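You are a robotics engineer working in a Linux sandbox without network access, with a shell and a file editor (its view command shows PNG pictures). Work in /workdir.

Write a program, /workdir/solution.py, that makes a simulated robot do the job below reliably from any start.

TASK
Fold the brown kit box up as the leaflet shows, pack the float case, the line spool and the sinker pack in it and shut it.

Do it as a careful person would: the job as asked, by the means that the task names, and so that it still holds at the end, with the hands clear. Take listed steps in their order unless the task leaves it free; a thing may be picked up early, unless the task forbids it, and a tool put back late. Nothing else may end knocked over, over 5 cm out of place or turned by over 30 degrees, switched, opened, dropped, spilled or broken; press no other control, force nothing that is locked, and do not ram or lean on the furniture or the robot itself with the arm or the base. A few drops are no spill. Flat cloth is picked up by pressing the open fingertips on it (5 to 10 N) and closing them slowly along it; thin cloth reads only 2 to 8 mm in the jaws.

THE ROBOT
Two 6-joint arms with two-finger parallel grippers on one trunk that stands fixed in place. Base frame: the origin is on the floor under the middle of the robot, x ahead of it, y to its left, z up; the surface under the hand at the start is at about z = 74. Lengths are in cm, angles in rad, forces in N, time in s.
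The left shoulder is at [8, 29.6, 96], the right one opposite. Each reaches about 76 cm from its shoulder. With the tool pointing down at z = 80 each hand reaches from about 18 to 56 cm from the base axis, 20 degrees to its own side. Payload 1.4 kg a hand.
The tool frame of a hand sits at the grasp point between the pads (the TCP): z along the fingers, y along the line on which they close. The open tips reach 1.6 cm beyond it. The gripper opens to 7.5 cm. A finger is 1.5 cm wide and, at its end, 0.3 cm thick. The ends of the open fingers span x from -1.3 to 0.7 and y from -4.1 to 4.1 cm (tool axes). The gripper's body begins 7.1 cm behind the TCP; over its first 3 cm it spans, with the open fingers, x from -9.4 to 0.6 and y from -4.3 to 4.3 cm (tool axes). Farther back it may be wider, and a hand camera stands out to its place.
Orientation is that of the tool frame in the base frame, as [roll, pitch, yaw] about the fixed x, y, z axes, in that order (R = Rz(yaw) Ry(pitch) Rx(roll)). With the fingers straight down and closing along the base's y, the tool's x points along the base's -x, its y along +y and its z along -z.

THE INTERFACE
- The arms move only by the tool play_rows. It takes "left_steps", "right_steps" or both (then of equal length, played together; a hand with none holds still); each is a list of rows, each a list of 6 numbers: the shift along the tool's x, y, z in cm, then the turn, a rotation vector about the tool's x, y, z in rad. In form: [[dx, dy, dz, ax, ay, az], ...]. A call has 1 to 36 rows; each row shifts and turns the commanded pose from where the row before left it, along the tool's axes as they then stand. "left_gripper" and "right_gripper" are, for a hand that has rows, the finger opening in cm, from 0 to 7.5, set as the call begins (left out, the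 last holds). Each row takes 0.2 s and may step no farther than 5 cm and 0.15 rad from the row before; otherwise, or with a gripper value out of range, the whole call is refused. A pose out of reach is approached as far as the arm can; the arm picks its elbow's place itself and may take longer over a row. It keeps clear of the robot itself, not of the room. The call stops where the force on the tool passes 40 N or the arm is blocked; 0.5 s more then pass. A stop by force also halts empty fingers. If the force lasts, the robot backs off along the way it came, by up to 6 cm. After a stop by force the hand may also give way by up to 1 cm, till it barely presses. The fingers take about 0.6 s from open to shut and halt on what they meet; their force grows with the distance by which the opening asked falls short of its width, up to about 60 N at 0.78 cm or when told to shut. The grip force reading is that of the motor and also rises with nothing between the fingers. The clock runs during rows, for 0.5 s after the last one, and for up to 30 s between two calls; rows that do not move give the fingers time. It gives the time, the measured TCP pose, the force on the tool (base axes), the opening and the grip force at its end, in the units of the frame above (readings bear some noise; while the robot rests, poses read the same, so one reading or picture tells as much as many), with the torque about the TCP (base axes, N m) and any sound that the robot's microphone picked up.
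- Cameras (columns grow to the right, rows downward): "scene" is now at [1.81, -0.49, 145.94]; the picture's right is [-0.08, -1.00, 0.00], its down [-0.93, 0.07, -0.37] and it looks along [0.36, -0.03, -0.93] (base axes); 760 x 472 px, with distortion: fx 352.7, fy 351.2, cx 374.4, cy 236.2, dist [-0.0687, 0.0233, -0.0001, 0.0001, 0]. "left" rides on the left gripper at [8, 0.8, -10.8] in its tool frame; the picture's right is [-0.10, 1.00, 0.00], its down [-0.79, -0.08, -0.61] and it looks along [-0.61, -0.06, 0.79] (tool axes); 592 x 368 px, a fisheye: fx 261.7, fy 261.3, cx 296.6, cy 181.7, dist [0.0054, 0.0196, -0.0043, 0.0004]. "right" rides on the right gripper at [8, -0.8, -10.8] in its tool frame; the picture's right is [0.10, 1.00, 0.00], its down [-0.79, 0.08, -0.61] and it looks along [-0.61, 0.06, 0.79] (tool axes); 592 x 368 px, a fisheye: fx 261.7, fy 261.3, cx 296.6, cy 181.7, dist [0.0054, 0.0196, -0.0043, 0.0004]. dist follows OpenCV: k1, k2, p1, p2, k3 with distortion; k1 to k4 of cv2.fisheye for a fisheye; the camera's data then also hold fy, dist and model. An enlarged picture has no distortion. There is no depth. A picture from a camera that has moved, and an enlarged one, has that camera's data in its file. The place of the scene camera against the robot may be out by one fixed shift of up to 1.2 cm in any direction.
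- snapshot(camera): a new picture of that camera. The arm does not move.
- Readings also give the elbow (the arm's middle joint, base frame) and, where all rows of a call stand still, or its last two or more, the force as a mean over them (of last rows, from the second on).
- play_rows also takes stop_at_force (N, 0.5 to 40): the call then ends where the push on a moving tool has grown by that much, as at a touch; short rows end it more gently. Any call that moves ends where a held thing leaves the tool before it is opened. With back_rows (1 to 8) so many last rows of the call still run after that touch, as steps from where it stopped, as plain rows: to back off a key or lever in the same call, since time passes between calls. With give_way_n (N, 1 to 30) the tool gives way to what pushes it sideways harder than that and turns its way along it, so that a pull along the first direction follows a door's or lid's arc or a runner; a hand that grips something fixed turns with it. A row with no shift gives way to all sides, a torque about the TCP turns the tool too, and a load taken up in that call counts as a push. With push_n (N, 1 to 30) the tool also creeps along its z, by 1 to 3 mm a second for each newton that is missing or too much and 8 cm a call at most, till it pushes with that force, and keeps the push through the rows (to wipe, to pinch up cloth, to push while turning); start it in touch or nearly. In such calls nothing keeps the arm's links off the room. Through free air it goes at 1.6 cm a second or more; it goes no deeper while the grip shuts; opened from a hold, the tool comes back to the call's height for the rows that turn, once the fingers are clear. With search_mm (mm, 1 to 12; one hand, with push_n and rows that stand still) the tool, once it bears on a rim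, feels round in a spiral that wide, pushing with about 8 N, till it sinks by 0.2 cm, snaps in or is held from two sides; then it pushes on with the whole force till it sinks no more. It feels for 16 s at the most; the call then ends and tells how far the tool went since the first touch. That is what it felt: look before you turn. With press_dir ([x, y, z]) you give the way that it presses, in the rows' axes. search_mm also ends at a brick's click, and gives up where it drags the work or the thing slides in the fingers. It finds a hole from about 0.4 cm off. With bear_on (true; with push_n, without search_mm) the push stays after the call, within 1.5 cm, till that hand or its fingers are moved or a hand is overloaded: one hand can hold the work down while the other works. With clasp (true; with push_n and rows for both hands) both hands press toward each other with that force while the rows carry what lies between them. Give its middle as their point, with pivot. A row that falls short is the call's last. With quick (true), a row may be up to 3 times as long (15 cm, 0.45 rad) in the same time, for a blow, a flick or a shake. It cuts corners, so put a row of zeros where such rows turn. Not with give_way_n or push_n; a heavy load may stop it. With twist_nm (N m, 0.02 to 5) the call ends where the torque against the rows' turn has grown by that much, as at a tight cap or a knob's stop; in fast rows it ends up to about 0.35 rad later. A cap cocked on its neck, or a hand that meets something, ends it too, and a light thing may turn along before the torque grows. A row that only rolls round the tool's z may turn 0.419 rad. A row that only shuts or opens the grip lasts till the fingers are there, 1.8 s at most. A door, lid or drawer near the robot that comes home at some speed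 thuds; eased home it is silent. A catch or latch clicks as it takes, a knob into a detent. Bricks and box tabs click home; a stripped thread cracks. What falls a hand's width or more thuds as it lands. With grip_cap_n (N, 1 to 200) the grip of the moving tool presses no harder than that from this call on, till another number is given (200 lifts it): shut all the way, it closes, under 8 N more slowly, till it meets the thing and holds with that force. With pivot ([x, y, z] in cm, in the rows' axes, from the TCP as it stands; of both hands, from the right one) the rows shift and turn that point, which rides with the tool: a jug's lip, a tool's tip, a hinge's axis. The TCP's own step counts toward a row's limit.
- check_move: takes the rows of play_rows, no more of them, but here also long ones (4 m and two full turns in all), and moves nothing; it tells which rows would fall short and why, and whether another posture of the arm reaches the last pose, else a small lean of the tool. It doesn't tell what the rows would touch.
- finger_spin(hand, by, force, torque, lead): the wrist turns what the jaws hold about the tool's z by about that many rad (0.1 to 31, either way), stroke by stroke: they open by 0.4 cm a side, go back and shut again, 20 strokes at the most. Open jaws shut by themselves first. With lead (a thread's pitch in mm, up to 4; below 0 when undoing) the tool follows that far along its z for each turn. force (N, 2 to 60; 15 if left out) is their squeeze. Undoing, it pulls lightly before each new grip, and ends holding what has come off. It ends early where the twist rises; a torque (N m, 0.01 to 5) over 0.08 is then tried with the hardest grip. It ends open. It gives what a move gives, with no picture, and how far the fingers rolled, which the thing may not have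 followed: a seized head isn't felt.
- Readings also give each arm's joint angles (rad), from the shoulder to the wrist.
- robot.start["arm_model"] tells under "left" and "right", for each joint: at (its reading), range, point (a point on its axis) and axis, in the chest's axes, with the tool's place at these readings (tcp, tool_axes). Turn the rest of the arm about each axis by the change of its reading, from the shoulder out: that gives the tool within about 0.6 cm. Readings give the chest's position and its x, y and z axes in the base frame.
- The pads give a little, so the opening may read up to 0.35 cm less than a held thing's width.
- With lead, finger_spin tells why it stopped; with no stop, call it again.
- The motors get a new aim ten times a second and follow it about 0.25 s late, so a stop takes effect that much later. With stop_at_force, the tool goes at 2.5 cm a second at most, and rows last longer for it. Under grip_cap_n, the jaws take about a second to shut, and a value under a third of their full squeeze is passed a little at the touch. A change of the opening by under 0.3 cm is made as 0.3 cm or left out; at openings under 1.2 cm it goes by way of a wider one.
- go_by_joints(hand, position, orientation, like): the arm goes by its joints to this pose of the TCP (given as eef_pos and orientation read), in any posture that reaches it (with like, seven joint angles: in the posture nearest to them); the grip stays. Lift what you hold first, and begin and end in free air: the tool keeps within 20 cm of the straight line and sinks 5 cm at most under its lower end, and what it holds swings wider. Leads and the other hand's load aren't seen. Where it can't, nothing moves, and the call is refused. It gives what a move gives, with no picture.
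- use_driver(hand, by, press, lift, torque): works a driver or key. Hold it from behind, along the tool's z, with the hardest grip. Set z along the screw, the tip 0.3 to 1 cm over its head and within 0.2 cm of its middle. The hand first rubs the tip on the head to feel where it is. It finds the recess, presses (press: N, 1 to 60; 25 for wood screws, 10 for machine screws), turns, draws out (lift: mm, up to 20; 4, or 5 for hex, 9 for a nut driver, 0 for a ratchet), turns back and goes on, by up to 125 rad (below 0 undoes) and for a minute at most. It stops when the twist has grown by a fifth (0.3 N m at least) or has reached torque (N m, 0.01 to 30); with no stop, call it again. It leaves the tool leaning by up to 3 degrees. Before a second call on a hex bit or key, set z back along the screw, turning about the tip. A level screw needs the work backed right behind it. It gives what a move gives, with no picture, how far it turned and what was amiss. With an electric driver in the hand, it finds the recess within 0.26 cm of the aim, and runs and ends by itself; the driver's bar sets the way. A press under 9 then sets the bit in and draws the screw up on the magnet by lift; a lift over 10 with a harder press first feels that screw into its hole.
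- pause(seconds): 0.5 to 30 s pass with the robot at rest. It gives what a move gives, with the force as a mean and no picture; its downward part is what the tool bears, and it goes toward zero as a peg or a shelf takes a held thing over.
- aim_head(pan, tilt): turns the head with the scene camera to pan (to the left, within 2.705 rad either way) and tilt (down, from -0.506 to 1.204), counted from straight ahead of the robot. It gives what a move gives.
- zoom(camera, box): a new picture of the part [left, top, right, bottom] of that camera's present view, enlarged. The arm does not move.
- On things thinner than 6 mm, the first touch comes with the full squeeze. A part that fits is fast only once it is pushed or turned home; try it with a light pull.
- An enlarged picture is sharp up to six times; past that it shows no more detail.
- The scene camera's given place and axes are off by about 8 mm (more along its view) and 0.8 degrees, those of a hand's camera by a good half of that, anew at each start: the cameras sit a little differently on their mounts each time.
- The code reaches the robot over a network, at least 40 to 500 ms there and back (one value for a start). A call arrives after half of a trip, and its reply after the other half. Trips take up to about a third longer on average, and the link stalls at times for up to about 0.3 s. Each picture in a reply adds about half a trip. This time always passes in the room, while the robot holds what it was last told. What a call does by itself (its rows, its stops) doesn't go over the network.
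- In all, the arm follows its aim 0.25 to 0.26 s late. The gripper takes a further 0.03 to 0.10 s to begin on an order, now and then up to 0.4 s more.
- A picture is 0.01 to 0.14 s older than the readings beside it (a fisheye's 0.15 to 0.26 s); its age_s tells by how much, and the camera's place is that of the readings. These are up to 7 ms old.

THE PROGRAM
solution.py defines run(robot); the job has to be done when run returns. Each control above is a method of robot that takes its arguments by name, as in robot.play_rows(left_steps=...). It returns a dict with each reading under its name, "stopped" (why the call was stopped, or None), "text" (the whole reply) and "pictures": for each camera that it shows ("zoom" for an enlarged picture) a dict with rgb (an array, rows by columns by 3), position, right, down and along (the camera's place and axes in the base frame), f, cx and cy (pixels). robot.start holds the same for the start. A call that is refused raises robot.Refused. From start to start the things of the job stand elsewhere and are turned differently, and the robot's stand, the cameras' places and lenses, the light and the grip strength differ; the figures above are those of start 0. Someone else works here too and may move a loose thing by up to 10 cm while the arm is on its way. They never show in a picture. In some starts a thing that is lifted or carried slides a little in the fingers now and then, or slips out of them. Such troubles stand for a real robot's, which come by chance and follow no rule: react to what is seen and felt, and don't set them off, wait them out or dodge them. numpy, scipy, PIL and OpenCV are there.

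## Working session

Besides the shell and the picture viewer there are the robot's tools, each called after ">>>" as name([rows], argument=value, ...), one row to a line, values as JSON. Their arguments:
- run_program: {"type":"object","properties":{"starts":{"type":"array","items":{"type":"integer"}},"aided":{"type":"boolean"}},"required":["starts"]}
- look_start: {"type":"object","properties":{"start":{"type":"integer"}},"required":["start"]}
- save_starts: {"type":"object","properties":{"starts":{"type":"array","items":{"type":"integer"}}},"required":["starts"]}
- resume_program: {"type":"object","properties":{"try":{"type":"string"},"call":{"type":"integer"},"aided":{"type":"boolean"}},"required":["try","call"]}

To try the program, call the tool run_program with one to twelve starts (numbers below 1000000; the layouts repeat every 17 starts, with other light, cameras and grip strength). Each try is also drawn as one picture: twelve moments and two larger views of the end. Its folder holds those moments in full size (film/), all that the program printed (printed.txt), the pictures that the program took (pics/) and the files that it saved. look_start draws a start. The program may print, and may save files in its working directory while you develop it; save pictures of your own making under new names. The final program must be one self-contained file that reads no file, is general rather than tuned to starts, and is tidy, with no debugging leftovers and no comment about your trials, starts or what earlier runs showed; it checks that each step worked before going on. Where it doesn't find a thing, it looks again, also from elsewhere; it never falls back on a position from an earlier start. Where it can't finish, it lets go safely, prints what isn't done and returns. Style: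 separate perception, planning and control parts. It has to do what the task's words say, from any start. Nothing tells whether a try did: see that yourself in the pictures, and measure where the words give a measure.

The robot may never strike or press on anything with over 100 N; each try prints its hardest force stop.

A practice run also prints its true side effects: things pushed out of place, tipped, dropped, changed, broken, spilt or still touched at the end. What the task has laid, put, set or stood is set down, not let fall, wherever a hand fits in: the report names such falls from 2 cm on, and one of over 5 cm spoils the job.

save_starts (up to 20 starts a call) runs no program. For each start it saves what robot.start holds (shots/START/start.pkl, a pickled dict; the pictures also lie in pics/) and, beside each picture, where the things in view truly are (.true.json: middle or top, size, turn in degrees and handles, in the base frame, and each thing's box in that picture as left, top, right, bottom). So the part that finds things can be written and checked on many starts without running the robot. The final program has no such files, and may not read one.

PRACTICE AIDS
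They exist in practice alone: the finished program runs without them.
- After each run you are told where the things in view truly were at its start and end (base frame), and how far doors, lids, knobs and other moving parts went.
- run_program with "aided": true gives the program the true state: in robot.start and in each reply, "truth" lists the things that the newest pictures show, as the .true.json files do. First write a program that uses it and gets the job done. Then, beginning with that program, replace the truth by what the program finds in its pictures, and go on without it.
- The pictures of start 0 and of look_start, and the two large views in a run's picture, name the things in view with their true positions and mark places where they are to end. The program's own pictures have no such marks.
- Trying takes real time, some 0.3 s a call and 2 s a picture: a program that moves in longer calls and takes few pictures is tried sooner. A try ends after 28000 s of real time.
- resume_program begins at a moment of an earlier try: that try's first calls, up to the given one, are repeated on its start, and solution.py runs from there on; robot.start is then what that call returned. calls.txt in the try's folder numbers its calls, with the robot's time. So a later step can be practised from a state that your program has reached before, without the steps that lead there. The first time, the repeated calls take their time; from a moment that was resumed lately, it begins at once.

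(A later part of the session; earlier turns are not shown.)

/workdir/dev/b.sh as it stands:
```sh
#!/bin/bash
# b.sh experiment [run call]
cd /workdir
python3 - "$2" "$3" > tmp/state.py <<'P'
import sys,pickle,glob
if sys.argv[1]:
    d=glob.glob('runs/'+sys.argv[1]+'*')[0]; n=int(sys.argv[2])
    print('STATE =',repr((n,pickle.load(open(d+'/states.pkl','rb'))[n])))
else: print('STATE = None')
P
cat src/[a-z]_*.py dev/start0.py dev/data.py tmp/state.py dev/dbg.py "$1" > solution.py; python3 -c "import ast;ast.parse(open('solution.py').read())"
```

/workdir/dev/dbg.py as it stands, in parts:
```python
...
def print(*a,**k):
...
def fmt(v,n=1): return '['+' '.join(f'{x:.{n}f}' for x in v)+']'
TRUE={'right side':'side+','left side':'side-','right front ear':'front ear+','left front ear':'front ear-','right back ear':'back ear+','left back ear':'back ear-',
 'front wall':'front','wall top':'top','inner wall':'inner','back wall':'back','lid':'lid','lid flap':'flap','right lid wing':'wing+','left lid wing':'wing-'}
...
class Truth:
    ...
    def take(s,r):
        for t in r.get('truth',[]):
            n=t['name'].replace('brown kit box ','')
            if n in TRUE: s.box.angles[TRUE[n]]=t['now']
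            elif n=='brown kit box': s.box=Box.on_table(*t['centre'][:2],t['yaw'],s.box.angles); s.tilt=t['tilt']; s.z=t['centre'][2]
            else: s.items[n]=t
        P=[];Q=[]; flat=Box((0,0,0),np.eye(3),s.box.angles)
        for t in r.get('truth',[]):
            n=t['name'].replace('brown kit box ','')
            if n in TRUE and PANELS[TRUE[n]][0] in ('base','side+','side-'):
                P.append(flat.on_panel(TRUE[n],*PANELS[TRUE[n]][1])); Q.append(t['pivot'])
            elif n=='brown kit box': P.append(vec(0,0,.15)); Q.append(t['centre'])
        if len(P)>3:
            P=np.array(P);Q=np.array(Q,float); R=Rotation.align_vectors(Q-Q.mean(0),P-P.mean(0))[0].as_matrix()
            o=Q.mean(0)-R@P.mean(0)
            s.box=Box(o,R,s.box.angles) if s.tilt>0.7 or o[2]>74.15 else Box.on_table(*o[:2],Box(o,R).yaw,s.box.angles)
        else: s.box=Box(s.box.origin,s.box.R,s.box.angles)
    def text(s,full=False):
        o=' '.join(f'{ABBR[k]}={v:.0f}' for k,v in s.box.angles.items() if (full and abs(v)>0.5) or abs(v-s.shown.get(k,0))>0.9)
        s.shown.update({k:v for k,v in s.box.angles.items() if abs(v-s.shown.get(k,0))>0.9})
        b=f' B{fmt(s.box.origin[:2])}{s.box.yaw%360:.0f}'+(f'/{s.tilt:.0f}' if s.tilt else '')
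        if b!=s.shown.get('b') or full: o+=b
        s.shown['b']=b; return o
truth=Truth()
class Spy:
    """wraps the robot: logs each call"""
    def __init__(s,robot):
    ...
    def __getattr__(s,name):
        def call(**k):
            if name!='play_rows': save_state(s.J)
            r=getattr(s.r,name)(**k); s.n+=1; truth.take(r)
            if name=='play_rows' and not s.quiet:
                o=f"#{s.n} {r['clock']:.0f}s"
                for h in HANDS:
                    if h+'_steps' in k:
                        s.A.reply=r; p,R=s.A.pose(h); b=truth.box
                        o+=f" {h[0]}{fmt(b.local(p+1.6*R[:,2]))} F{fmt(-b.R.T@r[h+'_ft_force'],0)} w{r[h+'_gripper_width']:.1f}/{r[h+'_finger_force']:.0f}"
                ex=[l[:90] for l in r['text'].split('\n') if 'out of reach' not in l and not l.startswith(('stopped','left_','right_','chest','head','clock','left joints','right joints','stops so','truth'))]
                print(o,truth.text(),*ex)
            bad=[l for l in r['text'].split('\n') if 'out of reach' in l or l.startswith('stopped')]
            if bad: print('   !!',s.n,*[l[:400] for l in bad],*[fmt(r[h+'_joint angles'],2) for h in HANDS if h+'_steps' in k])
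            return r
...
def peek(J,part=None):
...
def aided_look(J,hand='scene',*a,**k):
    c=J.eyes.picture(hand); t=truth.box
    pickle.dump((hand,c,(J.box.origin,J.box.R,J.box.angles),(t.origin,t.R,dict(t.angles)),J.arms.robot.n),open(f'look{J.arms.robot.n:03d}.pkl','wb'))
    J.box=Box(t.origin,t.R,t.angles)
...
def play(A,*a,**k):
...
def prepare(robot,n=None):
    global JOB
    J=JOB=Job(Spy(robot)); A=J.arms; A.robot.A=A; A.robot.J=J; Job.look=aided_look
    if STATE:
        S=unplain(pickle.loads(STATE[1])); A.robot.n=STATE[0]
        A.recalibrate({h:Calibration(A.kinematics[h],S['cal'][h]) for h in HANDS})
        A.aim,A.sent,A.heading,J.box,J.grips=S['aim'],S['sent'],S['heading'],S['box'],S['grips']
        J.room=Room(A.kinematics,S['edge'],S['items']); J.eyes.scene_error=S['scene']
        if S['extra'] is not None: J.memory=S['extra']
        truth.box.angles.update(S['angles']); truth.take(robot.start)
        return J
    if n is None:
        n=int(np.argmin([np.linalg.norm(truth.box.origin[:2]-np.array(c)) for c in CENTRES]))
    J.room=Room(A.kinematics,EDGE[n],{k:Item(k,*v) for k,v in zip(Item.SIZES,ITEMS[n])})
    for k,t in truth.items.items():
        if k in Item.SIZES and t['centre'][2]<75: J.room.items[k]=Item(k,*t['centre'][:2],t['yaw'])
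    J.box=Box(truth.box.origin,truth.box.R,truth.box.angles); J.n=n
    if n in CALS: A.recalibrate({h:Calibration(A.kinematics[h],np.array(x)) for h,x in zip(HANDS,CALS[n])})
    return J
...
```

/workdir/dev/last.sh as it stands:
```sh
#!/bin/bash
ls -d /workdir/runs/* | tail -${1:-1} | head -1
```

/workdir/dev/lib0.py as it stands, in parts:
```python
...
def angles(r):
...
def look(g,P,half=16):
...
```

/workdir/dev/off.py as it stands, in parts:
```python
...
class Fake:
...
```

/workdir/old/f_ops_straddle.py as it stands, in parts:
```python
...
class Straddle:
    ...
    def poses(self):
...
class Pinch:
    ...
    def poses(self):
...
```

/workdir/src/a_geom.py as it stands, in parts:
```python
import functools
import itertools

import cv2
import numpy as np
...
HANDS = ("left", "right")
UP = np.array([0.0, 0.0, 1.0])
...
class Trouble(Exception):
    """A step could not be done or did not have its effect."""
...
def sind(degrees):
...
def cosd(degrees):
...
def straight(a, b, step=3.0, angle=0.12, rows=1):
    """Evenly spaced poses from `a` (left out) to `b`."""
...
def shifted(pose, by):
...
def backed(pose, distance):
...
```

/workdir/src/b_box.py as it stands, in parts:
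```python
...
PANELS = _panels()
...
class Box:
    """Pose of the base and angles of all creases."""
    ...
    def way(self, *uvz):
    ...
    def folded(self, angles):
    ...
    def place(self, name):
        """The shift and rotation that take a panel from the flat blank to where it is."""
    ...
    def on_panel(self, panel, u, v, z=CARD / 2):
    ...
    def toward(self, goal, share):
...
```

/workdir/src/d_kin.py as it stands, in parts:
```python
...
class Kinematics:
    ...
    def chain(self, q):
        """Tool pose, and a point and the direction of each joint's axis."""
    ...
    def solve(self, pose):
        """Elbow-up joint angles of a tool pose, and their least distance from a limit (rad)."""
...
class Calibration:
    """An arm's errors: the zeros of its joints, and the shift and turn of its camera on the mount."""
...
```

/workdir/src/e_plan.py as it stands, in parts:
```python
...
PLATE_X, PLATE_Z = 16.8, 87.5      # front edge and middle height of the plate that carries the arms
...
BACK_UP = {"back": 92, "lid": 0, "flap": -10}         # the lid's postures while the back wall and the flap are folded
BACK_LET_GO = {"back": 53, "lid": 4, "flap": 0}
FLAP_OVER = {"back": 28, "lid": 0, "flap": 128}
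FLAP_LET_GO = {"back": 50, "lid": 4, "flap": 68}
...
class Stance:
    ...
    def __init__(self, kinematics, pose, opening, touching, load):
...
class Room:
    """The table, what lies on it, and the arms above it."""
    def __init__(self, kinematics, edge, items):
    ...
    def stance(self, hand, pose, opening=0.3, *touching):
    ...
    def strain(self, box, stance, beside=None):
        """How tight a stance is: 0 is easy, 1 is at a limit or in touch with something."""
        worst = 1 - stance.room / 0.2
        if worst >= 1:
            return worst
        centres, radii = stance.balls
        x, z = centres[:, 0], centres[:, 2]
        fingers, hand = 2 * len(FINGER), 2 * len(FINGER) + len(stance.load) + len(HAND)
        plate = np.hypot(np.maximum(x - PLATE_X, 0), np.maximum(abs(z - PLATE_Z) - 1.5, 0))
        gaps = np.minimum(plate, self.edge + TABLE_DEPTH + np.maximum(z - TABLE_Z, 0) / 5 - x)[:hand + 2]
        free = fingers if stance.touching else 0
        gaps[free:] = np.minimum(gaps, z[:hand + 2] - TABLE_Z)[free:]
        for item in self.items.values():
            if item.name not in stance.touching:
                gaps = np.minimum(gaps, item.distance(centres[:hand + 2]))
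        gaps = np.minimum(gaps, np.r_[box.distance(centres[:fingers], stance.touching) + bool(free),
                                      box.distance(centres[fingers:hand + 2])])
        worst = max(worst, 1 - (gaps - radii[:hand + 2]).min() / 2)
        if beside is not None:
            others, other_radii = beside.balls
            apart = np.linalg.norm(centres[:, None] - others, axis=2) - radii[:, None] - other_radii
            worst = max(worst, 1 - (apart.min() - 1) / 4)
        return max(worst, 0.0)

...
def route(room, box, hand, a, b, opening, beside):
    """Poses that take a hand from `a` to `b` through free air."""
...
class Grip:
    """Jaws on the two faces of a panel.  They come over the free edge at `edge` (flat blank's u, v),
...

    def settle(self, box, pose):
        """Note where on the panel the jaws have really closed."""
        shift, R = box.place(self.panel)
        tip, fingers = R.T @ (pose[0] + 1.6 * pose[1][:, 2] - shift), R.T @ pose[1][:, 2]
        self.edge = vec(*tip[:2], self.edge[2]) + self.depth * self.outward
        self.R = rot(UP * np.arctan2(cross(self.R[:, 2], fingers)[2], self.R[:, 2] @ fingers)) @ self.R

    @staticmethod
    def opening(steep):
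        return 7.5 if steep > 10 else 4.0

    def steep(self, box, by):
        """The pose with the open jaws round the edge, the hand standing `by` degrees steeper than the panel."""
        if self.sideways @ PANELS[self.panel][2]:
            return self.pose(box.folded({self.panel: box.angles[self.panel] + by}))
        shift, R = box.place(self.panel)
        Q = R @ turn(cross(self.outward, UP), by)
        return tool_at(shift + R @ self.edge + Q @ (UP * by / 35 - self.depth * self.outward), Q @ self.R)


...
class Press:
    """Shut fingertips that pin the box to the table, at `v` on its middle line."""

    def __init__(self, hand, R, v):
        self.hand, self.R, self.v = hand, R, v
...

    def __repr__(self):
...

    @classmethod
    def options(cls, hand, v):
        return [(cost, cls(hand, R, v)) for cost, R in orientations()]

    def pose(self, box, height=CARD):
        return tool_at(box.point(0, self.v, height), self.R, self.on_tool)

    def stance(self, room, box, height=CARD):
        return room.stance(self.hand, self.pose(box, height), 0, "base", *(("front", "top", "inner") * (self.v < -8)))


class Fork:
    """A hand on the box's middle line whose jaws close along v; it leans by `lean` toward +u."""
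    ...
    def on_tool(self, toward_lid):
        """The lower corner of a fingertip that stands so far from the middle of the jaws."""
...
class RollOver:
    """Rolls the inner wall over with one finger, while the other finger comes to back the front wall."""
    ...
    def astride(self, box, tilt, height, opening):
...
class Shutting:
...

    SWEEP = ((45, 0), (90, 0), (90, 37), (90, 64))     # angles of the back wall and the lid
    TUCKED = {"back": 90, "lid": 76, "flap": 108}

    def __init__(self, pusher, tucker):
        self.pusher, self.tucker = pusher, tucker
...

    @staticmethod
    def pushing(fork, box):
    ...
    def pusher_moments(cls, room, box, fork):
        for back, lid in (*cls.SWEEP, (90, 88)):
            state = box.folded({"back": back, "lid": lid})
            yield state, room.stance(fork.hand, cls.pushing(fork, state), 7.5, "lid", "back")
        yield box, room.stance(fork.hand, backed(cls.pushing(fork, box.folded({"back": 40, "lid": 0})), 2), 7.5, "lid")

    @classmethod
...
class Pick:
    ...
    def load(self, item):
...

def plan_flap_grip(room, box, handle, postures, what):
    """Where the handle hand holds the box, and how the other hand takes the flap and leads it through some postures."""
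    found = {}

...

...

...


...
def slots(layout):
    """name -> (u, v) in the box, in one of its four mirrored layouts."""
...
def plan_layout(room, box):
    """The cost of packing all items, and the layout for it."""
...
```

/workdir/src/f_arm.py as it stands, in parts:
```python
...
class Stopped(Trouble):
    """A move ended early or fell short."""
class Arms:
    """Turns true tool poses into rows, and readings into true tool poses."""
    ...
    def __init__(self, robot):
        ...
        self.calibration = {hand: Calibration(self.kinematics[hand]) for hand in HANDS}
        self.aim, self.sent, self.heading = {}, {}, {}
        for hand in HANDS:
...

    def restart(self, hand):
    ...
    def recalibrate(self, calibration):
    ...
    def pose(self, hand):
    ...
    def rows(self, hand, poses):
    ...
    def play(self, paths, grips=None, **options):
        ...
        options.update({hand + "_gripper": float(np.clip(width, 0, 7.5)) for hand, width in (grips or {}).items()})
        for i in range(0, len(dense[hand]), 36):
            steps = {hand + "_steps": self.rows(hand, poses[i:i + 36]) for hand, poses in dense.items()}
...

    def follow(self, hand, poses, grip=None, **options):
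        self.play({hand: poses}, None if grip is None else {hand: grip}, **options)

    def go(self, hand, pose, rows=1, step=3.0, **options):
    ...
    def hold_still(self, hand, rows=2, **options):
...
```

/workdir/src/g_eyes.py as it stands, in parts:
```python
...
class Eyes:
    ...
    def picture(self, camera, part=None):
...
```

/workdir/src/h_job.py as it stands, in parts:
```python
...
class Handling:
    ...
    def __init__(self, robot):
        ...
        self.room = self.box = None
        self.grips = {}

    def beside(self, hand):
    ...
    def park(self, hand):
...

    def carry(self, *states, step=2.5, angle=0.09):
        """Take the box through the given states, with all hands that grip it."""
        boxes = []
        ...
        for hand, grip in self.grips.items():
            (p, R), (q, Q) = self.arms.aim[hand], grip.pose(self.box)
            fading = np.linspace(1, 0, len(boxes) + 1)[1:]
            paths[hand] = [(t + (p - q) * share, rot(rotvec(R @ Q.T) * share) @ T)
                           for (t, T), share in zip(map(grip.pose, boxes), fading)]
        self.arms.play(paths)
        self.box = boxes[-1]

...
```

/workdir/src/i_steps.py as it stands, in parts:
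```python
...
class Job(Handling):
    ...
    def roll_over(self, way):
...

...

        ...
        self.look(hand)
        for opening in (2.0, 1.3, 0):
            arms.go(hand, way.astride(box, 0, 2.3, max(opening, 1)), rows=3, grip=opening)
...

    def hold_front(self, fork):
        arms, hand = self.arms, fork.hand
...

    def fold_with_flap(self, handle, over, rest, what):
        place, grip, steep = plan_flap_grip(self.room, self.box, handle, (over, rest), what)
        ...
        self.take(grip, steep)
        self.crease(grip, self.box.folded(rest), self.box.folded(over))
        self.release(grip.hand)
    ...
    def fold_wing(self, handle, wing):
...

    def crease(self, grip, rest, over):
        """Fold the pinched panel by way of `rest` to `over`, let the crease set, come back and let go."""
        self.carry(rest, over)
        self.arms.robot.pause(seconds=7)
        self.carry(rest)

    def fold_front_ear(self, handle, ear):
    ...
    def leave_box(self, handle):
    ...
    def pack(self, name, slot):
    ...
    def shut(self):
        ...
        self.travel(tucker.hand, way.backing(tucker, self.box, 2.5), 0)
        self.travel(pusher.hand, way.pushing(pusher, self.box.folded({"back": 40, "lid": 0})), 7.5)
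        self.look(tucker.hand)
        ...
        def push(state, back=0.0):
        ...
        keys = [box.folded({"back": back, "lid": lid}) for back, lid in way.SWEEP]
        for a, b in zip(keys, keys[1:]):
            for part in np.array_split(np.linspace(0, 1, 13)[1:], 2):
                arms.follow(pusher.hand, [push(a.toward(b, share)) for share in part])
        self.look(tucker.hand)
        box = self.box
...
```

```bash
cd /workdir; python3 - <<'E'
p='src/f_arm.py'; s=open(p).read()
old=s[s.index('        for i in range(0, len(dense[hand]), 36):'):s.index('    def follow(')]
new='''        while dense[hand]:
            steps = {hand + "_steps": self.rows(hand, poses[:36]) for hand, poses in dense.items()}
            self.reply = self.robot.play_rows(**steps, **options)
            stopped, short = self.reply["stopped"], [hand for hand in paths for key in self.reply if key.startswith(hand + " hand out of reach")]
            for hand in paths if stopped else short:
                self.restart(hand)
            brushed = re.search(r"row (\\d+) \\((\\w+) hand\\): the held thing left", stopped or "")
            if brushed and brushed[2] not in self.laden:
                return self.play({hand: poses[int(brushed[1]) - 1:] for hand, poses in dense.items()}, **options)
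            if stopped or short:
                raise Stopped(stopped or f"{short[0]} hand out of reach")
            dense = {hand: poses[36:] for hand, poses in dense.items()}

'''
s=s.replace(old,new)
s=s.replace("self.aim, self.sent, self.heading = {}, {}, {}","self.aim, self.sent, self.heading, self.laden = {}, {}, {}, {}")
open(p,'w').write(s)
p='src/h_job.py'; s=open(p).read()
s=s.replace("        self.grips = {}\n","        self.grips = self.arms.laden\n")
open(p,'w').write(s)
p='src/a_geom.py'; s=open(p).read()
s=s.replace("import itertools\n","import itertools\nimport re\n")
open(p,'w').write(s)
p='dev/dbg.py'; s=open(p).read()
s=s.replace("A.aim,A.sent,A.heading,J.box,J.grips=S['aim'],S['sent'],S['heading'],S['box'],S['grips']","A.aim,A.sent,A.heading,J.box=S['aim'],S['sent'],S['heading'],S['box']; J.grips.update(S['grips'])")
open(p,'w').write(s)
E
cat > dev/x11.py <<'E'
def job(robot):
    J=prepare(robot); A=J.arms; R=A.robot
    def mark(s): print('==',s,R.n,f"{A.reply['clock']:.0f}s",truth.text(True))
    J.look(); R.quiet=True
    g=J.roll_over(RollOver(Fork('left',20,1)))
    here=A.pose('right')
    A.follow('right',[shifted(here,h*UP) for h in (0.3,2,5,8)])
    J.look(); mark('front')
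    R.quiet=False
    J.fold_with_flap(g,BACK_UP,BACK_LET_GO,'back'); mark('back')
    R.quiet=True
    for w in ('wing+','wing-'): J.fold_wing(g,w); mark(w)
    J.fold_with_flap(g,FLAP_OVER,FLAP_LET_GO,'flap'); mark('flap')
    J.leave_box(g); mark('left')
    for name,slot in slots(plan_layout(J.room,J.box)[1]).items(): J.pack(name,slot); mark(name)
    R.quiet=False
    J.shut(); mark('shut')
    for h in HANDS: J.park(h)
    peek(J)
E
dev/b.sh dev/x11.py 046 116
```

```text
(no output)
```

>>> resume_program(try="046_start3", call=116, aided=true)

```text
start 3: the program ran to its end; ended at 326 s after 48 calls; force stops 0; side effects: kit box front is still touched; kit box inner is still touched; picture: runs/048_start3/film.png
truly, at the start (base frame, cm): brown kit box middle [42.4, -0.3, 74.1], turned 169.0 degrees; float case middle [44.1, 27.2, 74.9], turned 6.0 degrees; brown kit box inside top [42.4, -0.4, 74.3], turned 169.0 degrees; line spool middle [57.7, 24.4, 74.8], turned -103.0 degrees; sinker pack middle [47.7, -41.4, 74.9], turned -96.0 degrees; brown kit box right back ear middle [29.3, -8.5, 74.1], turned to 0.0 degrees (shut 90.0, open 0.0); brown kit box back wall middle [40.3, -10.8, 74.1], turned to -0.0 degrees (shut 90.0, open 0.0); brown kit box right lid wing middle [28.2, -19.1, 74.1], turned to 0.0 degrees (shut 90.0, open 0.0); brown kit box right side middle [31.4, 2.0, 74.1], turned to 0.0 degrees (shut 90.0, open 0.0); brown kit box lid middle [38.2, -20.8, 74.1], turned to 0.0 degrees (shut 90.0, open 0.0); brown kit box left back ear middle [51.3, -13.0, 74.1], turned to 0.0 degrees (shut 90.0, open 0.0); brown kit box left lid wing middle [48.1, -23.1, 74.1], turned to 0.0 degrees (shut 90.0, open 0.0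); brown kit box lid flap middle [36.3, -30.3, 74.1], turned to 0.0 degrees (shut 90.0, open 0.0); brown kit box left side middle [53.4, -2.5, 74.1], turned to 0.0 degrees (shut 90.0, open 0.0); brown kit box right front ear middle [33.6, 12.5, 74.1], turned to -0.0 degrees (shut 90.0, open 0.0); brown kit box front wall middle [44.5, 10.2, 74.1], turned to -0.0 degrees (shut 90.0, open 0.0)
truly, at the end (base frame, cm): brown kit box middle [39.6, 0.1, 74.2], turned 165.0 degrees; float case middle [44.1, 27.2, 74.9], turned 6.0 degrees; brown kit box inside top [39.6, -0.1, 74.3], turned 165.0 degrees; line spool middle [57.7, 24.4, 74.8], turned -103.0 degrees; sinker pack middle [47.7, -41.4, 74.9], turned -96.0 degrees; brown kit box inner wall middle [41.6, 7.4, 76.9], turned to 107.7 degrees (shut 90.0, open 0.0); brown kit box front wall middle [41.8, 8.0, 76.7], turned to 89.9 degrees (shut 90.0, open 0.0); brown kit box wall top middle [41.7, 7.7, 79.4], turned to 72.5 degrees (shut 90.0, open 0.0); brown kit box right front ear middle [36.1, 9.2, 76.8], turned to 89.6 degrees (shut 90.0, open 0.0); brown kit box left front ear middle [47.3, 6.1, 76.8], turned to 89.6 degrees (shut 90.0, open 0.0); brown kit box lid middle [34.2, -20.0, 75.6], turned to 11.8 degrees (shut 90.0, open 0.0); brown kit box lid flap middle [31.8, -29.0, 78.1], turned to 19.8 degrees (shut 90.0, open 0.0); brown kit box left lid wing middle [43.9, -23.0, 75.6], turned to -0.0 degrees (shut 90.0, open 0.0); brown kit box right side middle [31.2, 2.4, 76.8], turned to 88.4 degrees (shut 90.0, open 0.0); brown kit box left side middle [48.1, -2.2, 76.8], turned to 88.4 degrees (shut 90.0, open 0.0); brown kit box right lid wing middle [24.3, -17.6, 75.7], turned to 1.4 degrees (shut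 90.0, open 0.0)
truly, parts that move: brown kit box right back ear turns from 90 (shut) to 0 (open) degrees: 0 at the start, 0 to 91.5 on the way, 91 at the end; brown kit box back wall turns from 90 (shut) to 0 (open) degrees: -0 at the start, -1.1 to 1.3 on the way, -1.1 at the end; brown kit box right lid wing turns from 90 (shut) to 0 (open) degrees: 0 at the start, 0 to 1.4 on the way, 1.4 at the end; brown kit box right side turns from 90 (shut) to 0 (open) degrees: 0 at the start, 0 to 90.4 on the way, 88.4 at the end; brown kit box lid turns from 90 (shut) to 0 (open) degrees: 0 at the start, 0 to 14.5 on the way, 11.8 at the end; brown kit box left back ear turns from 90 (shut) to 0 (open) degrees: 0 at the start, 0 to 92.3 on the way, 91.6 at the end; brown kit box left lid wing turns from 90 (shut) to 0 (open) degrees: 0 at the start, 0 to 0 on the way, -0 at the end; brown kit box lid flap turns from 90 (shut) to 0 (open) degrees: 0 at the start, 0 to 19.8 on the way, 19.8 at the end
```

```bash
cd /workdir; D=$(dev/last.sh); grep -v ^CAL $D/log.txt | cut -c1-170
```

```text
   !! 131 stopped in row 2 (left hand): the held thing left the tool; the commanded pose is now the measured one [0.59 0.54 0.00 1.96 0.32 1.68 0.61]
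== front 158 318s F=90 T=72 I=108 B=-1 L=14 fl=20 s+=88 w+=1 fe+=90 be+=91 s-=88 fe-=90 be-=92 B[39.6 0.5]180
(39,0,165) right flap along 0 lean 0 facing 1 35
#159 320s l[1.0 -8.0 1.9] F[-0 0 0] w0.8/56  B[39.6 0.1]165
#160 322s r[-2.6 26.2 8.0] F[-0 -1 -1] w7.5/0 
#162 324s r[-3.7 23.8 4.8] F[-0 -0 0] w7.5/0 L=9
#163 326s r[-3.4 23.3 6.3] F[-0 0 -1] w0.0/39 L=12
#164 326s r[-3.4 23.3 6.3] F[-1 -0 0] w0.0/39 
Traceback (most recent call last):
File "solution.py", line 1702, in run
File "solution.py", line 1715, in job
File "solution.py", line 1426, in fold_with_flap
File "solution.py", line 1300, in take
<run_path>.Trouble: the right hand has missed the flap

END 164 F=90 T=72 I=108 B=-1 L=12 fl=20 s+=88 w+=1 fe+=90 be+=91 s-=88 fe-=90 be-=92 B[39.6 0.1]165
```

```bash
cd /workdir; python3 - <<'E'
p='src/f_arm.py'; s=open(p).read()
old=s[s.index('            for hand in paths if stopped else short:'):s.index('            if stopped or short:')]
new='''            resting = {hand: [self.aim[hand]] * 2 for hand in HANDS if hand not in paths}
            for hand in HANDS if stopped else short:
                self.restart(hand)
            brushed = re.search(r"row (\\d+) \\((\\w+) hand\\): the held thing left", stopped or "")
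            if brushed and brushed[2] not in self.laden:
                if resting:
                    self.play(resting)
                return self.play({hand: poses[int(brushed[1]) - 1:] for hand, poses in dense.items()}, **options)
'''
s=s.replace(old,new)
open(p,'w').write(s)
p='dev/dbg.py'; s=open(p).read()
s=s.replace("""*[fmt(r[h+'_joint angles'],2) for h in HANDS if h+'_steps' in k])""","""*[fmt(r[h+'_ft_force'],0) for h in HANDS])""")
s=s.replace("l[:400] for l in bad","l[:110] for l in bad")
s=s.replace("            bad=[l","            if s.quiet and 'heard' in r['text']: print('   ',s.n,*[l for l in r['text'].split('\\n') if 'heard' in l])\n            bad=[l")
open(p,'w').write(s)
E
sed -i 's/J.look(); R.quiet=True/J.look(); R.quiet=False/' dev/x11.py
dev/b.sh dev/x11.py 046 116
```

```text
(no output)
```

>>> resume_program(try="046_start3", call=116, aided=true)

```text
start 3: the program ran to its end; ended at 346 s after 55 calls; force stops 0; side effects: kit box front is still touched; kit box inner is still touched; picture: runs/049_start3/film.png
truly, at the start (base frame, cm): brown kit box middle [42.4, -0.3, 74.1], turned 169.0 degrees; float case middle [44.1, 27.2, 74.9], turned 6.0 degrees; brown kit box inside top [42.4, -0.4, 74.3], turned 169.0 degrees; line spool middle [57.7, 24.4, 74.8], turned -103.0 degrees; sinker pack middle [47.7, -41.4, 74.9], turned -96.0 degrees; brown kit box right back ear middle [29.3, -8.5, 74.1], turned to 0.0 degrees (shut 90.0, open 0.0); brown kit box back wall middle [40.3, -10.8, 74.1], turned to -0.0 degrees (shut 90.0, open 0.0); brown kit box right lid wing middle [28.2, -19.1, 74.1], turned to 0.0 degrees (shut 90.0, open 0.0); brown kit box right side middle [31.4, 2.0, 74.1], turned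 to 0.0 degrees (shut 90.0, open 0.0); brown kit box lid middle [38.2, -20.8, 74.1], turned to 0.0 degrees (shut 90.0, open 0.0); brown kit box left back ear middle [51.3, -13.0, 74.1], turned to 0.0 degrees (shut 90.0, open 0.0); brown kit box left lid wing middle [48.1, -23.1, 74.1], turned to 0.0 degrees (shut 90.0, open 0.0); brown kit box lid flap middle [36.3, -30.3, 74.1], turned to 0.0 degrees (shut 90.0, open 0.0); brown kit box left side middle [53.4, -2.5, 74.1], turned to 0.0 degrees (shut 90.0, open 0.0); brown kit box right front ear middle [33.6, 12.5, 74.1], turned to -0.0 degrees (shut 90.0, open 0.0); brown kit box front wall middle [44.5, 10.2, 74.1], turned to -0.0 degrees (shut 90.0, open 0.0)
truly, at the end (base frame, cm): brown kit box middle [38.9, 0.1, 74.2], turned 180.0 degrees; float case middle [44.1, 27.2, 74.9], turned 6.0 degrees; brown kit box inside top [38.9, -0.1, 74.3], turned 180.0 degrees; line spool middle [57.7, 24.4, 74.8], turned -103.0 degrees; sinker pack middle [47.7, -41.4, 74.9], turned -96.0 degrees; brown kit box inner wall middle [38.9, 7.6, 77.0], turned to 111.7 degrees (shut 90.0, open 0.0); brown kit box wall top middle [38.9, 7.9, 79.4], turned to 68.3 degrees (shut 90.0, open 0.0); brown kit box front wall middle [38.9, 8.3, 76.7], turned to 90.1 degrees (shut 90.0, open 0.0); brown kit box right front ear middle [33.1, 8.0, 76.8], turned to 89.7 degrees (shut 90.0, open 0.0); brown kit box right side middle [30.1, 0.1, 76.7], turned to 88.3 degrees (shut 90.0, open 0.0); brown kit box left side middle [47.6, 0.1, 76.7], turned to 88.3 degrees (shut 90.0, open 0.0); brown kit box lid flap middle [38.8, -25.2, 88.4], turned to -1.4 degrees (shut 90.0, open 0.0); brown kit box right back ear middle [33.0, -7.6,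 76.8], turned to 91.5 degrees (shut 90.0, open 0.0); brown kit box left back ear middle [44.7, -7.6, 76.8], turned to 92.2 degrees (shut 90.0, open 0.0); brown kit box right lid wing middle [28.7, -18.3, 82.0], turned to 1.4 degrees (shut 90.0, open 0.0); brown kit box back wall middle [38.8, -10.4, 75.3], turned to 26.0 degrees (shut 90.0, open 0.0)
truly, parts that move: brown kit box right back ear turns from 90 (shut) to 0 (open) degrees: 0 at the start, 0 to 91.5 on the way, 91.5 at the end; brown kit box back wall turns from 90 (shut) to 0 (open) degrees: -0 at the start, -0.6 to 26 on the way, 26 at the end; brown kit box right lid wing turns from 90 (shut) to 0 (open) degrees: 0 at the start, 0 to 1.4 on the way, 1.4 at the end; brown kit box right side turns from 90 (shut) to 0 (open) degrees: 0 at the start, 0 to 90.5 on the way, 88.3 at the end; brown kit box lid turns from 90 (shut) to 0 (open) degrees: 0 at the start, 0 to 36.6 on the way, 18 at the end; brown kit box left back ear turns from 90 (shut) to 0 (open) degrees: 0 at the start, 0 to 92.3 on the way, 92.2 at the end; brown kit box left lid wing turns from 90 (shut) to 0 (open) degrees: 0 at the start, 0 to 0 on the way, -0 at the end; brown kit box lid flap turns from 90 (shut) to 0 (open) degrees: 0 at the start, -14.8 to 50 on the way, -1.4 at the end
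```

```bash
cd /workdir; D=$(dev/last.sh); grep -v ^CAL $D/log.txt | tail -n +12| cut -c1-170
```

```text
#131 287s l[-0.0 -6.8 2.2] F[-2 2 -6] w2.9/2 I=46
#133 288s l[-0.3 -7.5 2.3] F[0 -1 2] w2.1/10 T=97 I=61 fe+=91 fe-=91
#134 290s l[-0.2 -7.5 2.3] F[-0 2 2] w1.7/33 F=90 T=87 I=76 s+=89 fe+=90 s-=89 fe-=90
#135 291s l[-0.2 -7.6 2.4] F[-1 3 -2] w1.5/56 T=78 I=88
#136 292s l[-0.2 -7.6 2.4] F[-2 3 -1] w1.5/56 T=77 I=90
#137 293s l[-0.3 -7.4 2.5] F[-1 0 -0] w2.4/3 F=88 I=75 s+=88 s-=88
#138 294s l[-0.2 -7.6 2.5] F[-2 3 -1] w1.4/55 F=90 T=75 I=94 fe+=91 fe-=91
#139 296s l[-0.4 -7.4 2.7] F[-0 -0 -1] w2.4/1 F=88 T=73 I=78 fe+=89 fe-=89
#140 297s l[-0.3 -7.6 2.7] F[-1 3 -3] w1.3/56 F=90 T=75 I=94 fe+=91 fe-=91
#141 298s l[-0.3 -7.6 2.7] F[-1 -1 -2] w2.4/1 F=88 T=74 I=82 fe+=89 fe-=89
#142 299s l[-0.4 -7.7 2.8] F[-2 3 -4] w1.3/55 F=90 T=75 I=94 fe+=91 fe-=91
#143 300s l[-0.4 -7.6 2.8] F[-1 -1 -3] w2.4/0 F=88 T=73 I=80 fe+=89 fe-=89
#144 301s l[-0.4 -7.7 2.8] F[-1 3 -2] w1.3/55 F=90 I=96 fe+=91 fe-=91
#145 302s l[-0.5 -7.4 2.9] F[0 -0 -0] w2.4/1 F=88 I=78 fe+=89 fe-=89
#146 303s l[-0.5 -7.7 2.9] F[-1 3 -2] w1.2/48 F=90 I=97 fe+=91 fe-=90
#147 304s l[-0.4 -7.7 2.9] F[1 1 0] w1.3/13 
#148 305s l[-0.4 -7.9 2.7] F[0 1 -12] w1.3/12 fe-=90
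#149 306s l[-0.3 -7.9 2.6] F[-0 1 -18] w1.3/12 F=89 T=74 I=96 fe+=90
#150 307s l[-0.1 -7.9 2.4] F[-1 -1 -20] w1.3/13 
#151 308s l[0.2 -8.1 1.5] F[2 -0 -20] w1.4/13 
#152 310s l[-0.5 -7.8 2.0] F[1 1 -1] w1.4/11 
#153 311s l[-0.5 -7.7 2.0] F[-1 -1 -1] w2.4/1 T=74 I=87
#154 312s l[-0.4 -7.3 2.2] F[1 -1 1] w2.4/1 F=88 I=83
#155 313s l[-0.3 -7.9 2.2] F[2 1 -0] w0.8/56 F=90 T=69 I=111
#156 315s r[0.6 3.2 8.1] F[1 1 0] w0.0/43  B[38.9 0.8]180
== front 157 315s F=90 T=69 I=111 L=14 fl=20 s+=88 w+=1 fe+=90 be+=92 s-=88 fe-=90 be-=92 B[38.9 0.8]180
(39,1,165) right flap along 0 lean 0 facing 1 35
#158 317s l[-0.4 -8.0 2.3] F[-2 -0 -0] w0.8/56  B[38.7 0.7]165
#159 320s r[-0.2 31.4 8.2] F[0 0 0] w7.5/0 
#161 322s r[0.1 30.1 4.3] F[-0 -0 0] w7.5/0 
#162 323s r[0.2 28.8 5.7] F[-0 -1 0] w0.2/56 L=18 fl=50 B[38.7 0.6]165
#163 324s r[0.2 28.8 5.7] F[-1 -0 -1] w0.2/56 
#164 327s l[-0.4 -8.0 2.2] F[0 1 -1] w0.8/56 r[0.5 9.1 21.1] F[-0 -1 2] w0.2/56 L=37 fl=-15 B[38.5 -0.1]165/3
#166 337s l[-0.4 -7.9 2.3] F[-0 -1 0] w0.8/56 r[0.3 20.8 17.8] F[-1 1 2] w0.2/55 L=23 fl=-5 B[38.5 0.0]165/2
#167 338s r[0.2 20.7 18.0] F[-0 0 0] w4.0/0 fl=-2 B[38.5 0.1]165/2
#168 339s r[0.0 23.1 22.1] F[-0 0 0] w4.0/0 L=18 B[38.5 0.2]165/1
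== back 169 339s F=90 T=68 I=112 B=-1 L=18 fl=-1 s+=88 w+=1 fe+=90 be+=92 s-=88 fe-=90 be-=92 B[38.5 0.2]165/1
(39,0,180) right wing+ along 0.5 lean 20.0 facing 1.0 0
   !! 171 right hand out of reach, approached as far as the arm can: row 17 (row 17: the arm would meet the robot's body [0 -0 0] [0 0 1]
File "solution.py", line 1296, in take
File "solution.py", line 1246, in travel
File "solution.py", line 1194, in follow
File "solution.py", line 1682, in play
File "solution.py", line 1190, in play
<run_path>.Stopped: right hand out of reach

END 171 F=90 T=68 I=112 B=-1 L=18 fl=-1 s+=88 w+=1 fe+=90 be+=92 s-=88 fe-=90 be-=92 B[38.9 0.1]180
```

```bash
cd /workdir; cat >> dev/off.py <<'E'
def plain(o): return o
def unplain(o):
    if isinstance(o,dict): return {k:unplain(v) for k,v in o.items()}
    if isinstance(o,tuple) and isinstance(o[0],str):
        if o[0]=='Box': return Box(*o[1:])
        g=object.__new__(globals()[o[0]]); g.__dict__.update(o[1]); return g
    return o
def state(run,call,n):
    S=unplain(pickle.loads(pickle.load(open(glob.glob(f'/workdir/runs/{run}*')[0]+'/states.pkl','rb'))[call]))
    A=Arms(Fake(n)); A.recalibrate({h:Calibration(A.kinematics[h],S['cal'][h]) for h in HANDS})
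    return A,Room(A.kinematics,S['edge'],S['items']),S
E
cat > dev/t21.py <<'E'
exec(open('/workdir/dev/off.py').read())
A,room,S=state('049',170,3); box=S['box']; print(box.angles)
g=Grip('right','wing+',0.5,20,1,1.7); b=backed(g.steep(box,0),4)
path=route(room,box,'right',S['aim']['right'],b,4,room.stance('left',S['aim']['left']))
K=A.kinematics['right']; print(np.degrees(K.limits).T)
for p in path[::2]+path[-1:]:
    q=K.solve(p)[0]; pts=K.chain(q)[1]; print(p[0],np.degrees(q).round(),pts[2],pts[3],pts[4])
print(len(path))
E
python3 dev/t21.py; tail -3 runs/049_start3/printed.txt | cut -c1-300; grep -rh "robot's body" runs/*/log.txt | cut -c1-330 | sort | uniq | head
```

```text
{'front': 90.0, 'top': 68.4, 'inner': 111.6, 'back': -0.6, 'lid': 18.0, 'flap': -1.4, 'side+': 88.3, 'wing+': 1.4, 'front ear+': 89.6, 'back ear+': 91.5, 'side-': 88.3, 'wing-': 0.0, 'front ear-': 89.6, 'back ear-': 92.2}
[[-148.38  -87.75    1.65  -87.48    1.59 -122.14]
 [ 172.62  118.25  174.65   88.52  177.59  113.86]]
[ 34.63 -24.55  97.45] [-10.   5. 109.  60.  53.   9.] [ 10.02 -30.72 122.32] [ 34.49 -35.2  118.15] [ 39.24 -36.08 111.3 ]
[ 38.09 -29.61  96.34] [-21.  11. 108.  53.  45.   4.] [ 12.38 -32.48 121.95] [ 35.14 -41.36 115.69] [ 39.81 -43.18 108.96]
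[ 40.22 -35.81  95.16] [-32.  17. 106.  47.  36.  -2.] [ 14.09 -35.09 121.29] [ 34.23 -47.8  112.99] [ 38.6  -50.56 106.39]
[ 40.71 -42.71  93.9 ] [-43.  23. 105.  41.  28.  -7.] [ 14.89 -38.33 120.36] [ 31.68 -54.09 110.07] [ 35.56 -57.74 103.59]
[ 39.36 -49.84  92.57] [-54.  29. 104.  34.  19. -13.] [ 14.62 -41.9  119.14] [ 27.55 -59.78 106.94] [ 30.77 -64.23 100.6 ]
[ 37.67 -50.75  89.37] [-58.  34. 106.  34.  16. -20.] [ 14.94 -44.02 117.97] [ 25.92 -61.27 103.2 ] [ 28.48 -65.3   96.31]
[ 36.19 -45.3   85.08] [-53.  37. 111.  39.  19. -29.] [ 16.77 -44.47 116.96] [ 27.46 -58.84  99.19] [ 29.24 -61.24  91.36]
[ 33.61 -39.71  81.92] [-49.  41. 116.  43.  21. -38.] [ 18.67 -44.67 115.86] [ 28.42 -55.97  95.52] [ 29.09 -56.76  87.2 ]
[ 30.09 -34.35  80.01] [-45.  45. 121.  48.  23. -47.] [ 20.6  -44.62 114.67] [ 28.77 -52.81  92.26] [ 28.08 -52.12  83.93]
[ 25.89 -29.54  79.4 ] [-41.  49. 127.  53.  26. -56.] [ 22.52 -44.31 113.4 ] [ 28.53 -49.51  89.46] [ 26.31 -47.59  81.61]
[ 25.89 -29.54  79.4 ] [-41.  49. 127.  53.  26. -56.] [ 22.52 -44.31 113.4 ] [ 28.53 -49.51  89.46] [ 26.31 -47.59  81.61]
19
   !! 171 right hand out of reach, approached as far as the arm can: row 17 (row 17: the arm would meet the robot's body [0 -0 0] [0 0 1]
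12.5,1 t=39.5 |l [21.8 5.2 77.0] e[0.0 0.0 0.0] F[-1 -0 1] w0.0 arm can: row 1 (row 1: the arm would meet the robot's body; short by 0.6 cm and 0.017 rad)  B[34.8 0.1 74.2]176/0
12.5,1 t=41.9 |l [21.8 5.2 77.0] e[0.0 0.0 0.0] F[-0 -0 -0] w0.0 arm can: row 1 (row 1: the arm would meet the robot's body; short by 0.7 cm and 0.017 rad)  B[34.8 0.1 74.2]176/0
12.8,0 t=38.7 |l [21.7 5.1 77.0] e[0.0 0.0 0.0] F[0 -0 -1] w0.0 arm can: row 1 (row 1: the arm would meet the robot's body; short by 1.0 cm and 0.017 rad)  B[34.8 0.1 74.2]176/0
13,-1.3 t=38.0 |l [21.7 5.1 77.0] e[0.0 0.0 0.0] F[1 0 -0] w0.0 arm can: row 1 (row 1: the arm would meet the robot's body; short by 1.4 cm and 0.017 rad)  B[34.8 0.1 74.2]176/0
13,-1.3 t=41.1 |l [21.8 5.2 77.0] e[0.0 0.0 0.0] F[0 -0 -0] w0.0 arm can: row 1 (row 1: the arm would meet the robot's body; short by 1.4 cm and 0.017 rad)  B[34.8 0.1 74.2]176/0
13,2.5 t=53.2 |l [22.5 4.9 76.6] e[0.0 0.0 0.0] F[0 1 0] w0.0 e arm can: row 3 (row 3: the arm would meet the robot's body; short by 0.3 cm and 0.0 rad)  B[34.8 0.1 74.2]176/0
14,1.5 t=47.3 |l [22.7 5.0 76.4] e[0.0 0.0 0.0] F[1 -0 -0] w0.0 e arm can: row 2 (row 2: the arm would meet the robot's body; short by 0.8 cm and 0.0 rad)  B[34.8 0.1 74.2]176/0
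14,2 t=50.9 |l [22.6 5.0 76.3] e[0.0 0.0 0.0] F[0 -0 0] w0.0 e arm can: row 3 (row 3: the arm would meet the robot's body; short by 1.3 cm and 0.0 rad)  B[34.8 0.1 74.2]176/0
14.5,0.5 t=43.8 |l [22.9 4.9 76.0] e[0.0 0.0 0.0] F[-0 -1 0] w0.0 e arm can: row 1 (row 1: the arm would meet the robot's body; short by 0.7 cm and 0.0 rad)  B[34.8 0.1 74.2]176/0
```

```bash
cd /workdir; python3 - <<'E'
def edit(p,*pairs):
    s=open(p).read()
    for a,b in zip(pairs[::2],pairs[1::2]):
        if isinstance(a,tuple): a=s[s.index(a[0]):s.index(a[1],s.index(a[0]))]
        assert a in s,a
        s=s.replace(a,b)
    open(p,'w').write(s)
open('dev/ed.py','w').write('''def edit(p,*pairs):
    s=open(p).read()
    for a,b in zip(pairs[::2],pairs[1::2]):
        if isinstance(a,tuple): a=s[s.index(a[0]):s.index(a[1],s.index(a[0])) if a[1] else None]
        assert a in s,a
        s=s.replace(a,b)
    open(p,'w').write(s)
''')
edit('dev/dbg.py',"        else: s.box=Box(s.box.origin,s.box.R,s.box.angles)\n","""        else: s.box=Box(s.box.origin,s.box.R,s.box.angles)
        seen={TRUE.get(t['name'].replace('brown kit box ','')):t for t in r.get('truth',[])}
        piv={k:seen[k]['pivot'] for k in ('lid','flap','wing+','wing-') if k in seen}
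        hid=[k for k in ('back','lid') if k not in seen]
        if piv and hid:
            def f(x):
                b=s.box.folded(dict(zip(hid,x)))
                return np.r_[np.concatenate([(s.box.R.T@(b.on_panel(k,*PANELS[k][1])-p))[1:] for k,p in piv.items() if k in('lid','flap')]+[[]]),(x-x0)/300]
            x0=np.array([s.box.angles[k] for k in hid]); s.box=s.box.folded(dict(zip(hid,least_squares(f,x0).x)))
""",
"    c=J.eyes.picture(hand); t=truth.box\n","    c=J.eyes.picture(hand); t=truth.box\n")
edit('src/e_plan.py',"plate = np.hypot(np.maximum(x - PLATE_X, 0), np.maximum(abs(z - PLATE_Z) - 1.5, 0))","plate = np.hypot(np.maximum(x - PLATE_X, 0), np.maximum(abs(z - PLATE_Z) - 1.5, 0)) - 1.2",
("    SWEEP = ((45","    def __init__(self, pusher"),'''    SWEEP = ((90, 22), (90, 37), (90, 64))             # angles of the back wall and the lid
    TUCKED = {"back": 90, "lid": 76, "flap": 108}

''',
("    @staticmethod\n    def pushing(fork, box):","    @staticmethod\n    def backing"),'''    @staticmethod
    def pushing(fork, box, off=0.0):
        """One fingertip stands behind the upright back wall, `off` away from it, and the other on the lid."""
        lid = box.angles["lid"]
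        tilt = max(35, 90 - lid - 7 * cosd(lid))
        along = min(7.0, 7.65 * cosd(tilt) / sind(lid))
        point = box.folded({"back": 90}).on_panel("lid", 0, 13.26 + along, 0) + box.way(0, off, 0)
        return fork.pose(box, point, -tilt, -3.9)

''',
"""        for back, lid in (*cls.SWEEP, (90, 88)):
            state = box.folded({"back": back, "lid": lid})
            yield state, room.stance(fork.hand, cls.pushing(fork, state), 7.5, "lid", "back")
        yield box, room.stance(fork.hand, backed(cls.pushing(fork, box.folded({"back": 40, "lid": 0})), 2), 7.5, "lid")
""","""        for back, lid in (*cls.SWEEP, (90, 88)):
            state = box.folded({"back": back, "lid": lid})
            yield state, room.stance(fork.hand, cls.pushing(fork, state), 7.5, "lid", "back", "back ear+", "back ear-")
        yield box, room.stance(fork.hand, cls.begin(fork, box), 7.5, "lid")
""",
"    @staticmethod\n    def backing",'''    @classmethod
    def begin(cls, fork, box):
        """The pose from which the jaws slide up to the lid as it leans."""
        up = box.folded({"lid": cls.SWEEP[0][1]})
        poses = [cls.pushing(fork, up, off) for off in np.arange(0, 20, 1.0)]
        normal, hinge = box.place("lid")[1][:, 2], box.on_panel("lid", 0, 13.26)
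        return next((pose for pose in poses if (hinge - pose[0] - pose[1] @ fork.on_tool(-3.9)) @ normal > 2), poses[-1])

    @staticmethod
    def backing''',
'''def plan_flap_grip(''','''def plan_flap_grip(''')
edit('src/f_arm.py',"self.aim, self.sent, self.heading, self.laden = {}, {}, {}, {}","self.aim, self.sent, self.heading, self.laden, self.clicks = {}, {}, {}, {}, 0",
"            resting =","            self.clicks += self.reply[\"text\"].count(\"click\")\n            resting =")
edit('src/h_job.py',"    def carry(self, *states, step=2.5, angle=0.09):\n        \"\"\"Take the box through the given states, with all hands that grip it.\"\"\"",
'''    def carry(self, *states, pulls=(0, 0), step=2.5, angle=0.09):
        """Take the box through the given states, with all hands that grip it.

        The hands pull the lid taut between them, with a force that goes from the first of `pulls` to the last."""''',
"        self.arms.play(paths)\n","""            if any(pulls):
                tensions = np.interp(1 - fading, np.linspace(0, 1, len(pulls)), pulls) * (1 if grip.panel == "flap" else -1)
                paths[hand] = [self.arms.kinematics[hand].pushing(pose, box.place("lid")[1][:, 1] * tension, box.on_panel("lid", 0, 28.55))
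                               for pose, box, tension in zip(paths[hand], boxes, tensions)]
        self.arms.play(paths)
""",
"""            (p, R), (q, Q) = self.arms.aim[hand], grip.pose(self.box)
""","""            (p, R), (q, Q) = grip.pose(self.box) if pulls[0] else self.arms.aim[hand], grip.pose(self.box)
""")
edit('src/i_steps.py',
("        for opening in (2.0, 1.3, 0):","    def hold_front"),'''        return self.seat_tabs(way)

    def seat_tabs(self, way):
        """Work the inner wall up to the front wall by squeezing them low down, and push it down till its tabs click."""
        arms, hand, clicks = self.arms, way.fork.hand, self.arms.clicks
        for attempt in range(8):
            arms.go(hand, way.astride(self.box, 0, max(1.3, 2.3 - attempt / 2), 1.0), rows=3, grip=2.2, grip_cap_n=200)
            arms.hold_still(hand, 1, grip=0)
            if arms.opening(hand) < 1.1:
                arms.hold_still(hand, 1, grip=0, grip_cap_n=10)
                here = arms.pose(hand)
                for force in (10, 15, 20):
                    if arms.clicks < clicks + 2:
                        arms.go(hand, arms.pushing(hand, shifted(here, -force / 50 * UP), -force * UP), rows=2)
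                arms.go(hand, arms.pose(hand), rows=2)
            if arms.clicks >= clicks + 2:
                return self.hold_front(way.fork)
        raise Trouble("the tabs have not clicked")

''',
'''    def crease(self, grip, rest, over):
        """Fold the pinched panel by way of `rest` to `over`, let the crease set, come back and let go."""
        self.carry(rest, over)
        self.arms.robot.pause(seconds=7)
        self.carry(rest)
''','''    def crease(self, grip, rest, over, pull=0):
        """Fold the pinched panel by way of `rest` to `over`, let the crease set, and come back."""
        self.carry(rest, over, pulls=(0, pull, pull, pull))
        self.arms.robot.pause(seconds=7)
        self.carry(rest, pulls=(pull, 0))
''',
"    def fold_with_flap(self, handle, over, rest, what):","    def fold_with_flap(self, handle, over, rest, what, pull=0):",
"self.crease(grip, self.box.folded(rest), self.box.folded(over))","self.crease(grip, self.box.folded(rest), self.box.folded(over), pull)",
'''way.pushing(pusher, self.box.folded({"back": 40, "lid": 0})), 7.5)''','''way.begin(pusher, self.box), 7.5)''',
'''        for a, b in zip(keys, keys[1:]):
            for part in np.array_split(np.linspace(0, 1, 13)[1:], 2):
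                arms.follow(pusher.hand, [push(a.toward(b, share)) for share in part])
''','''        backing = arms.pushing(tucker.hand, way.backing(tucker, box), 6 * box.way(0, 1, 0), way.on_tucker)
        arms.go(pusher.hand, way.pushing(pusher, keys[0], 3), step=1.0)
        arms.play({pusher.hand: straight(arms.aim[pusher.hand], push(keys[0], 4), rows=6), tucker.hand: straight(arms.aim[tucker.hand], backing, rows=6)})
        for a, b in zip(keys, keys[1:]):
            for part in np.array_split(np.linspace(0, 1, 9)[1:], 2):
                arms.follow(pusher.hand, [push(a.toward(b, share), 4) for share in part])
        arms.play({pusher.hand: straight(arms.aim[pusher.hand], push(keys[-1]), rows=4), tucker.hand: straight(arms.aim[tucker.hand], way.backing(tucker, box), rows=4)})
''')
E
sed -i "s/BACK_LET_GO,'back')/BACK_LET_GO,'back',5)/" dev/x11.py dev/x10.py; python3 dev/t20.py 3 | head -1
dev/b.sh dev/x11.py 046 116
```

```text
3 (39,-0,180) 0.1 right fork lean 0 facing 1 left fork lean 0 facing 1 0s 0.6 (-1, 1) 0s
```

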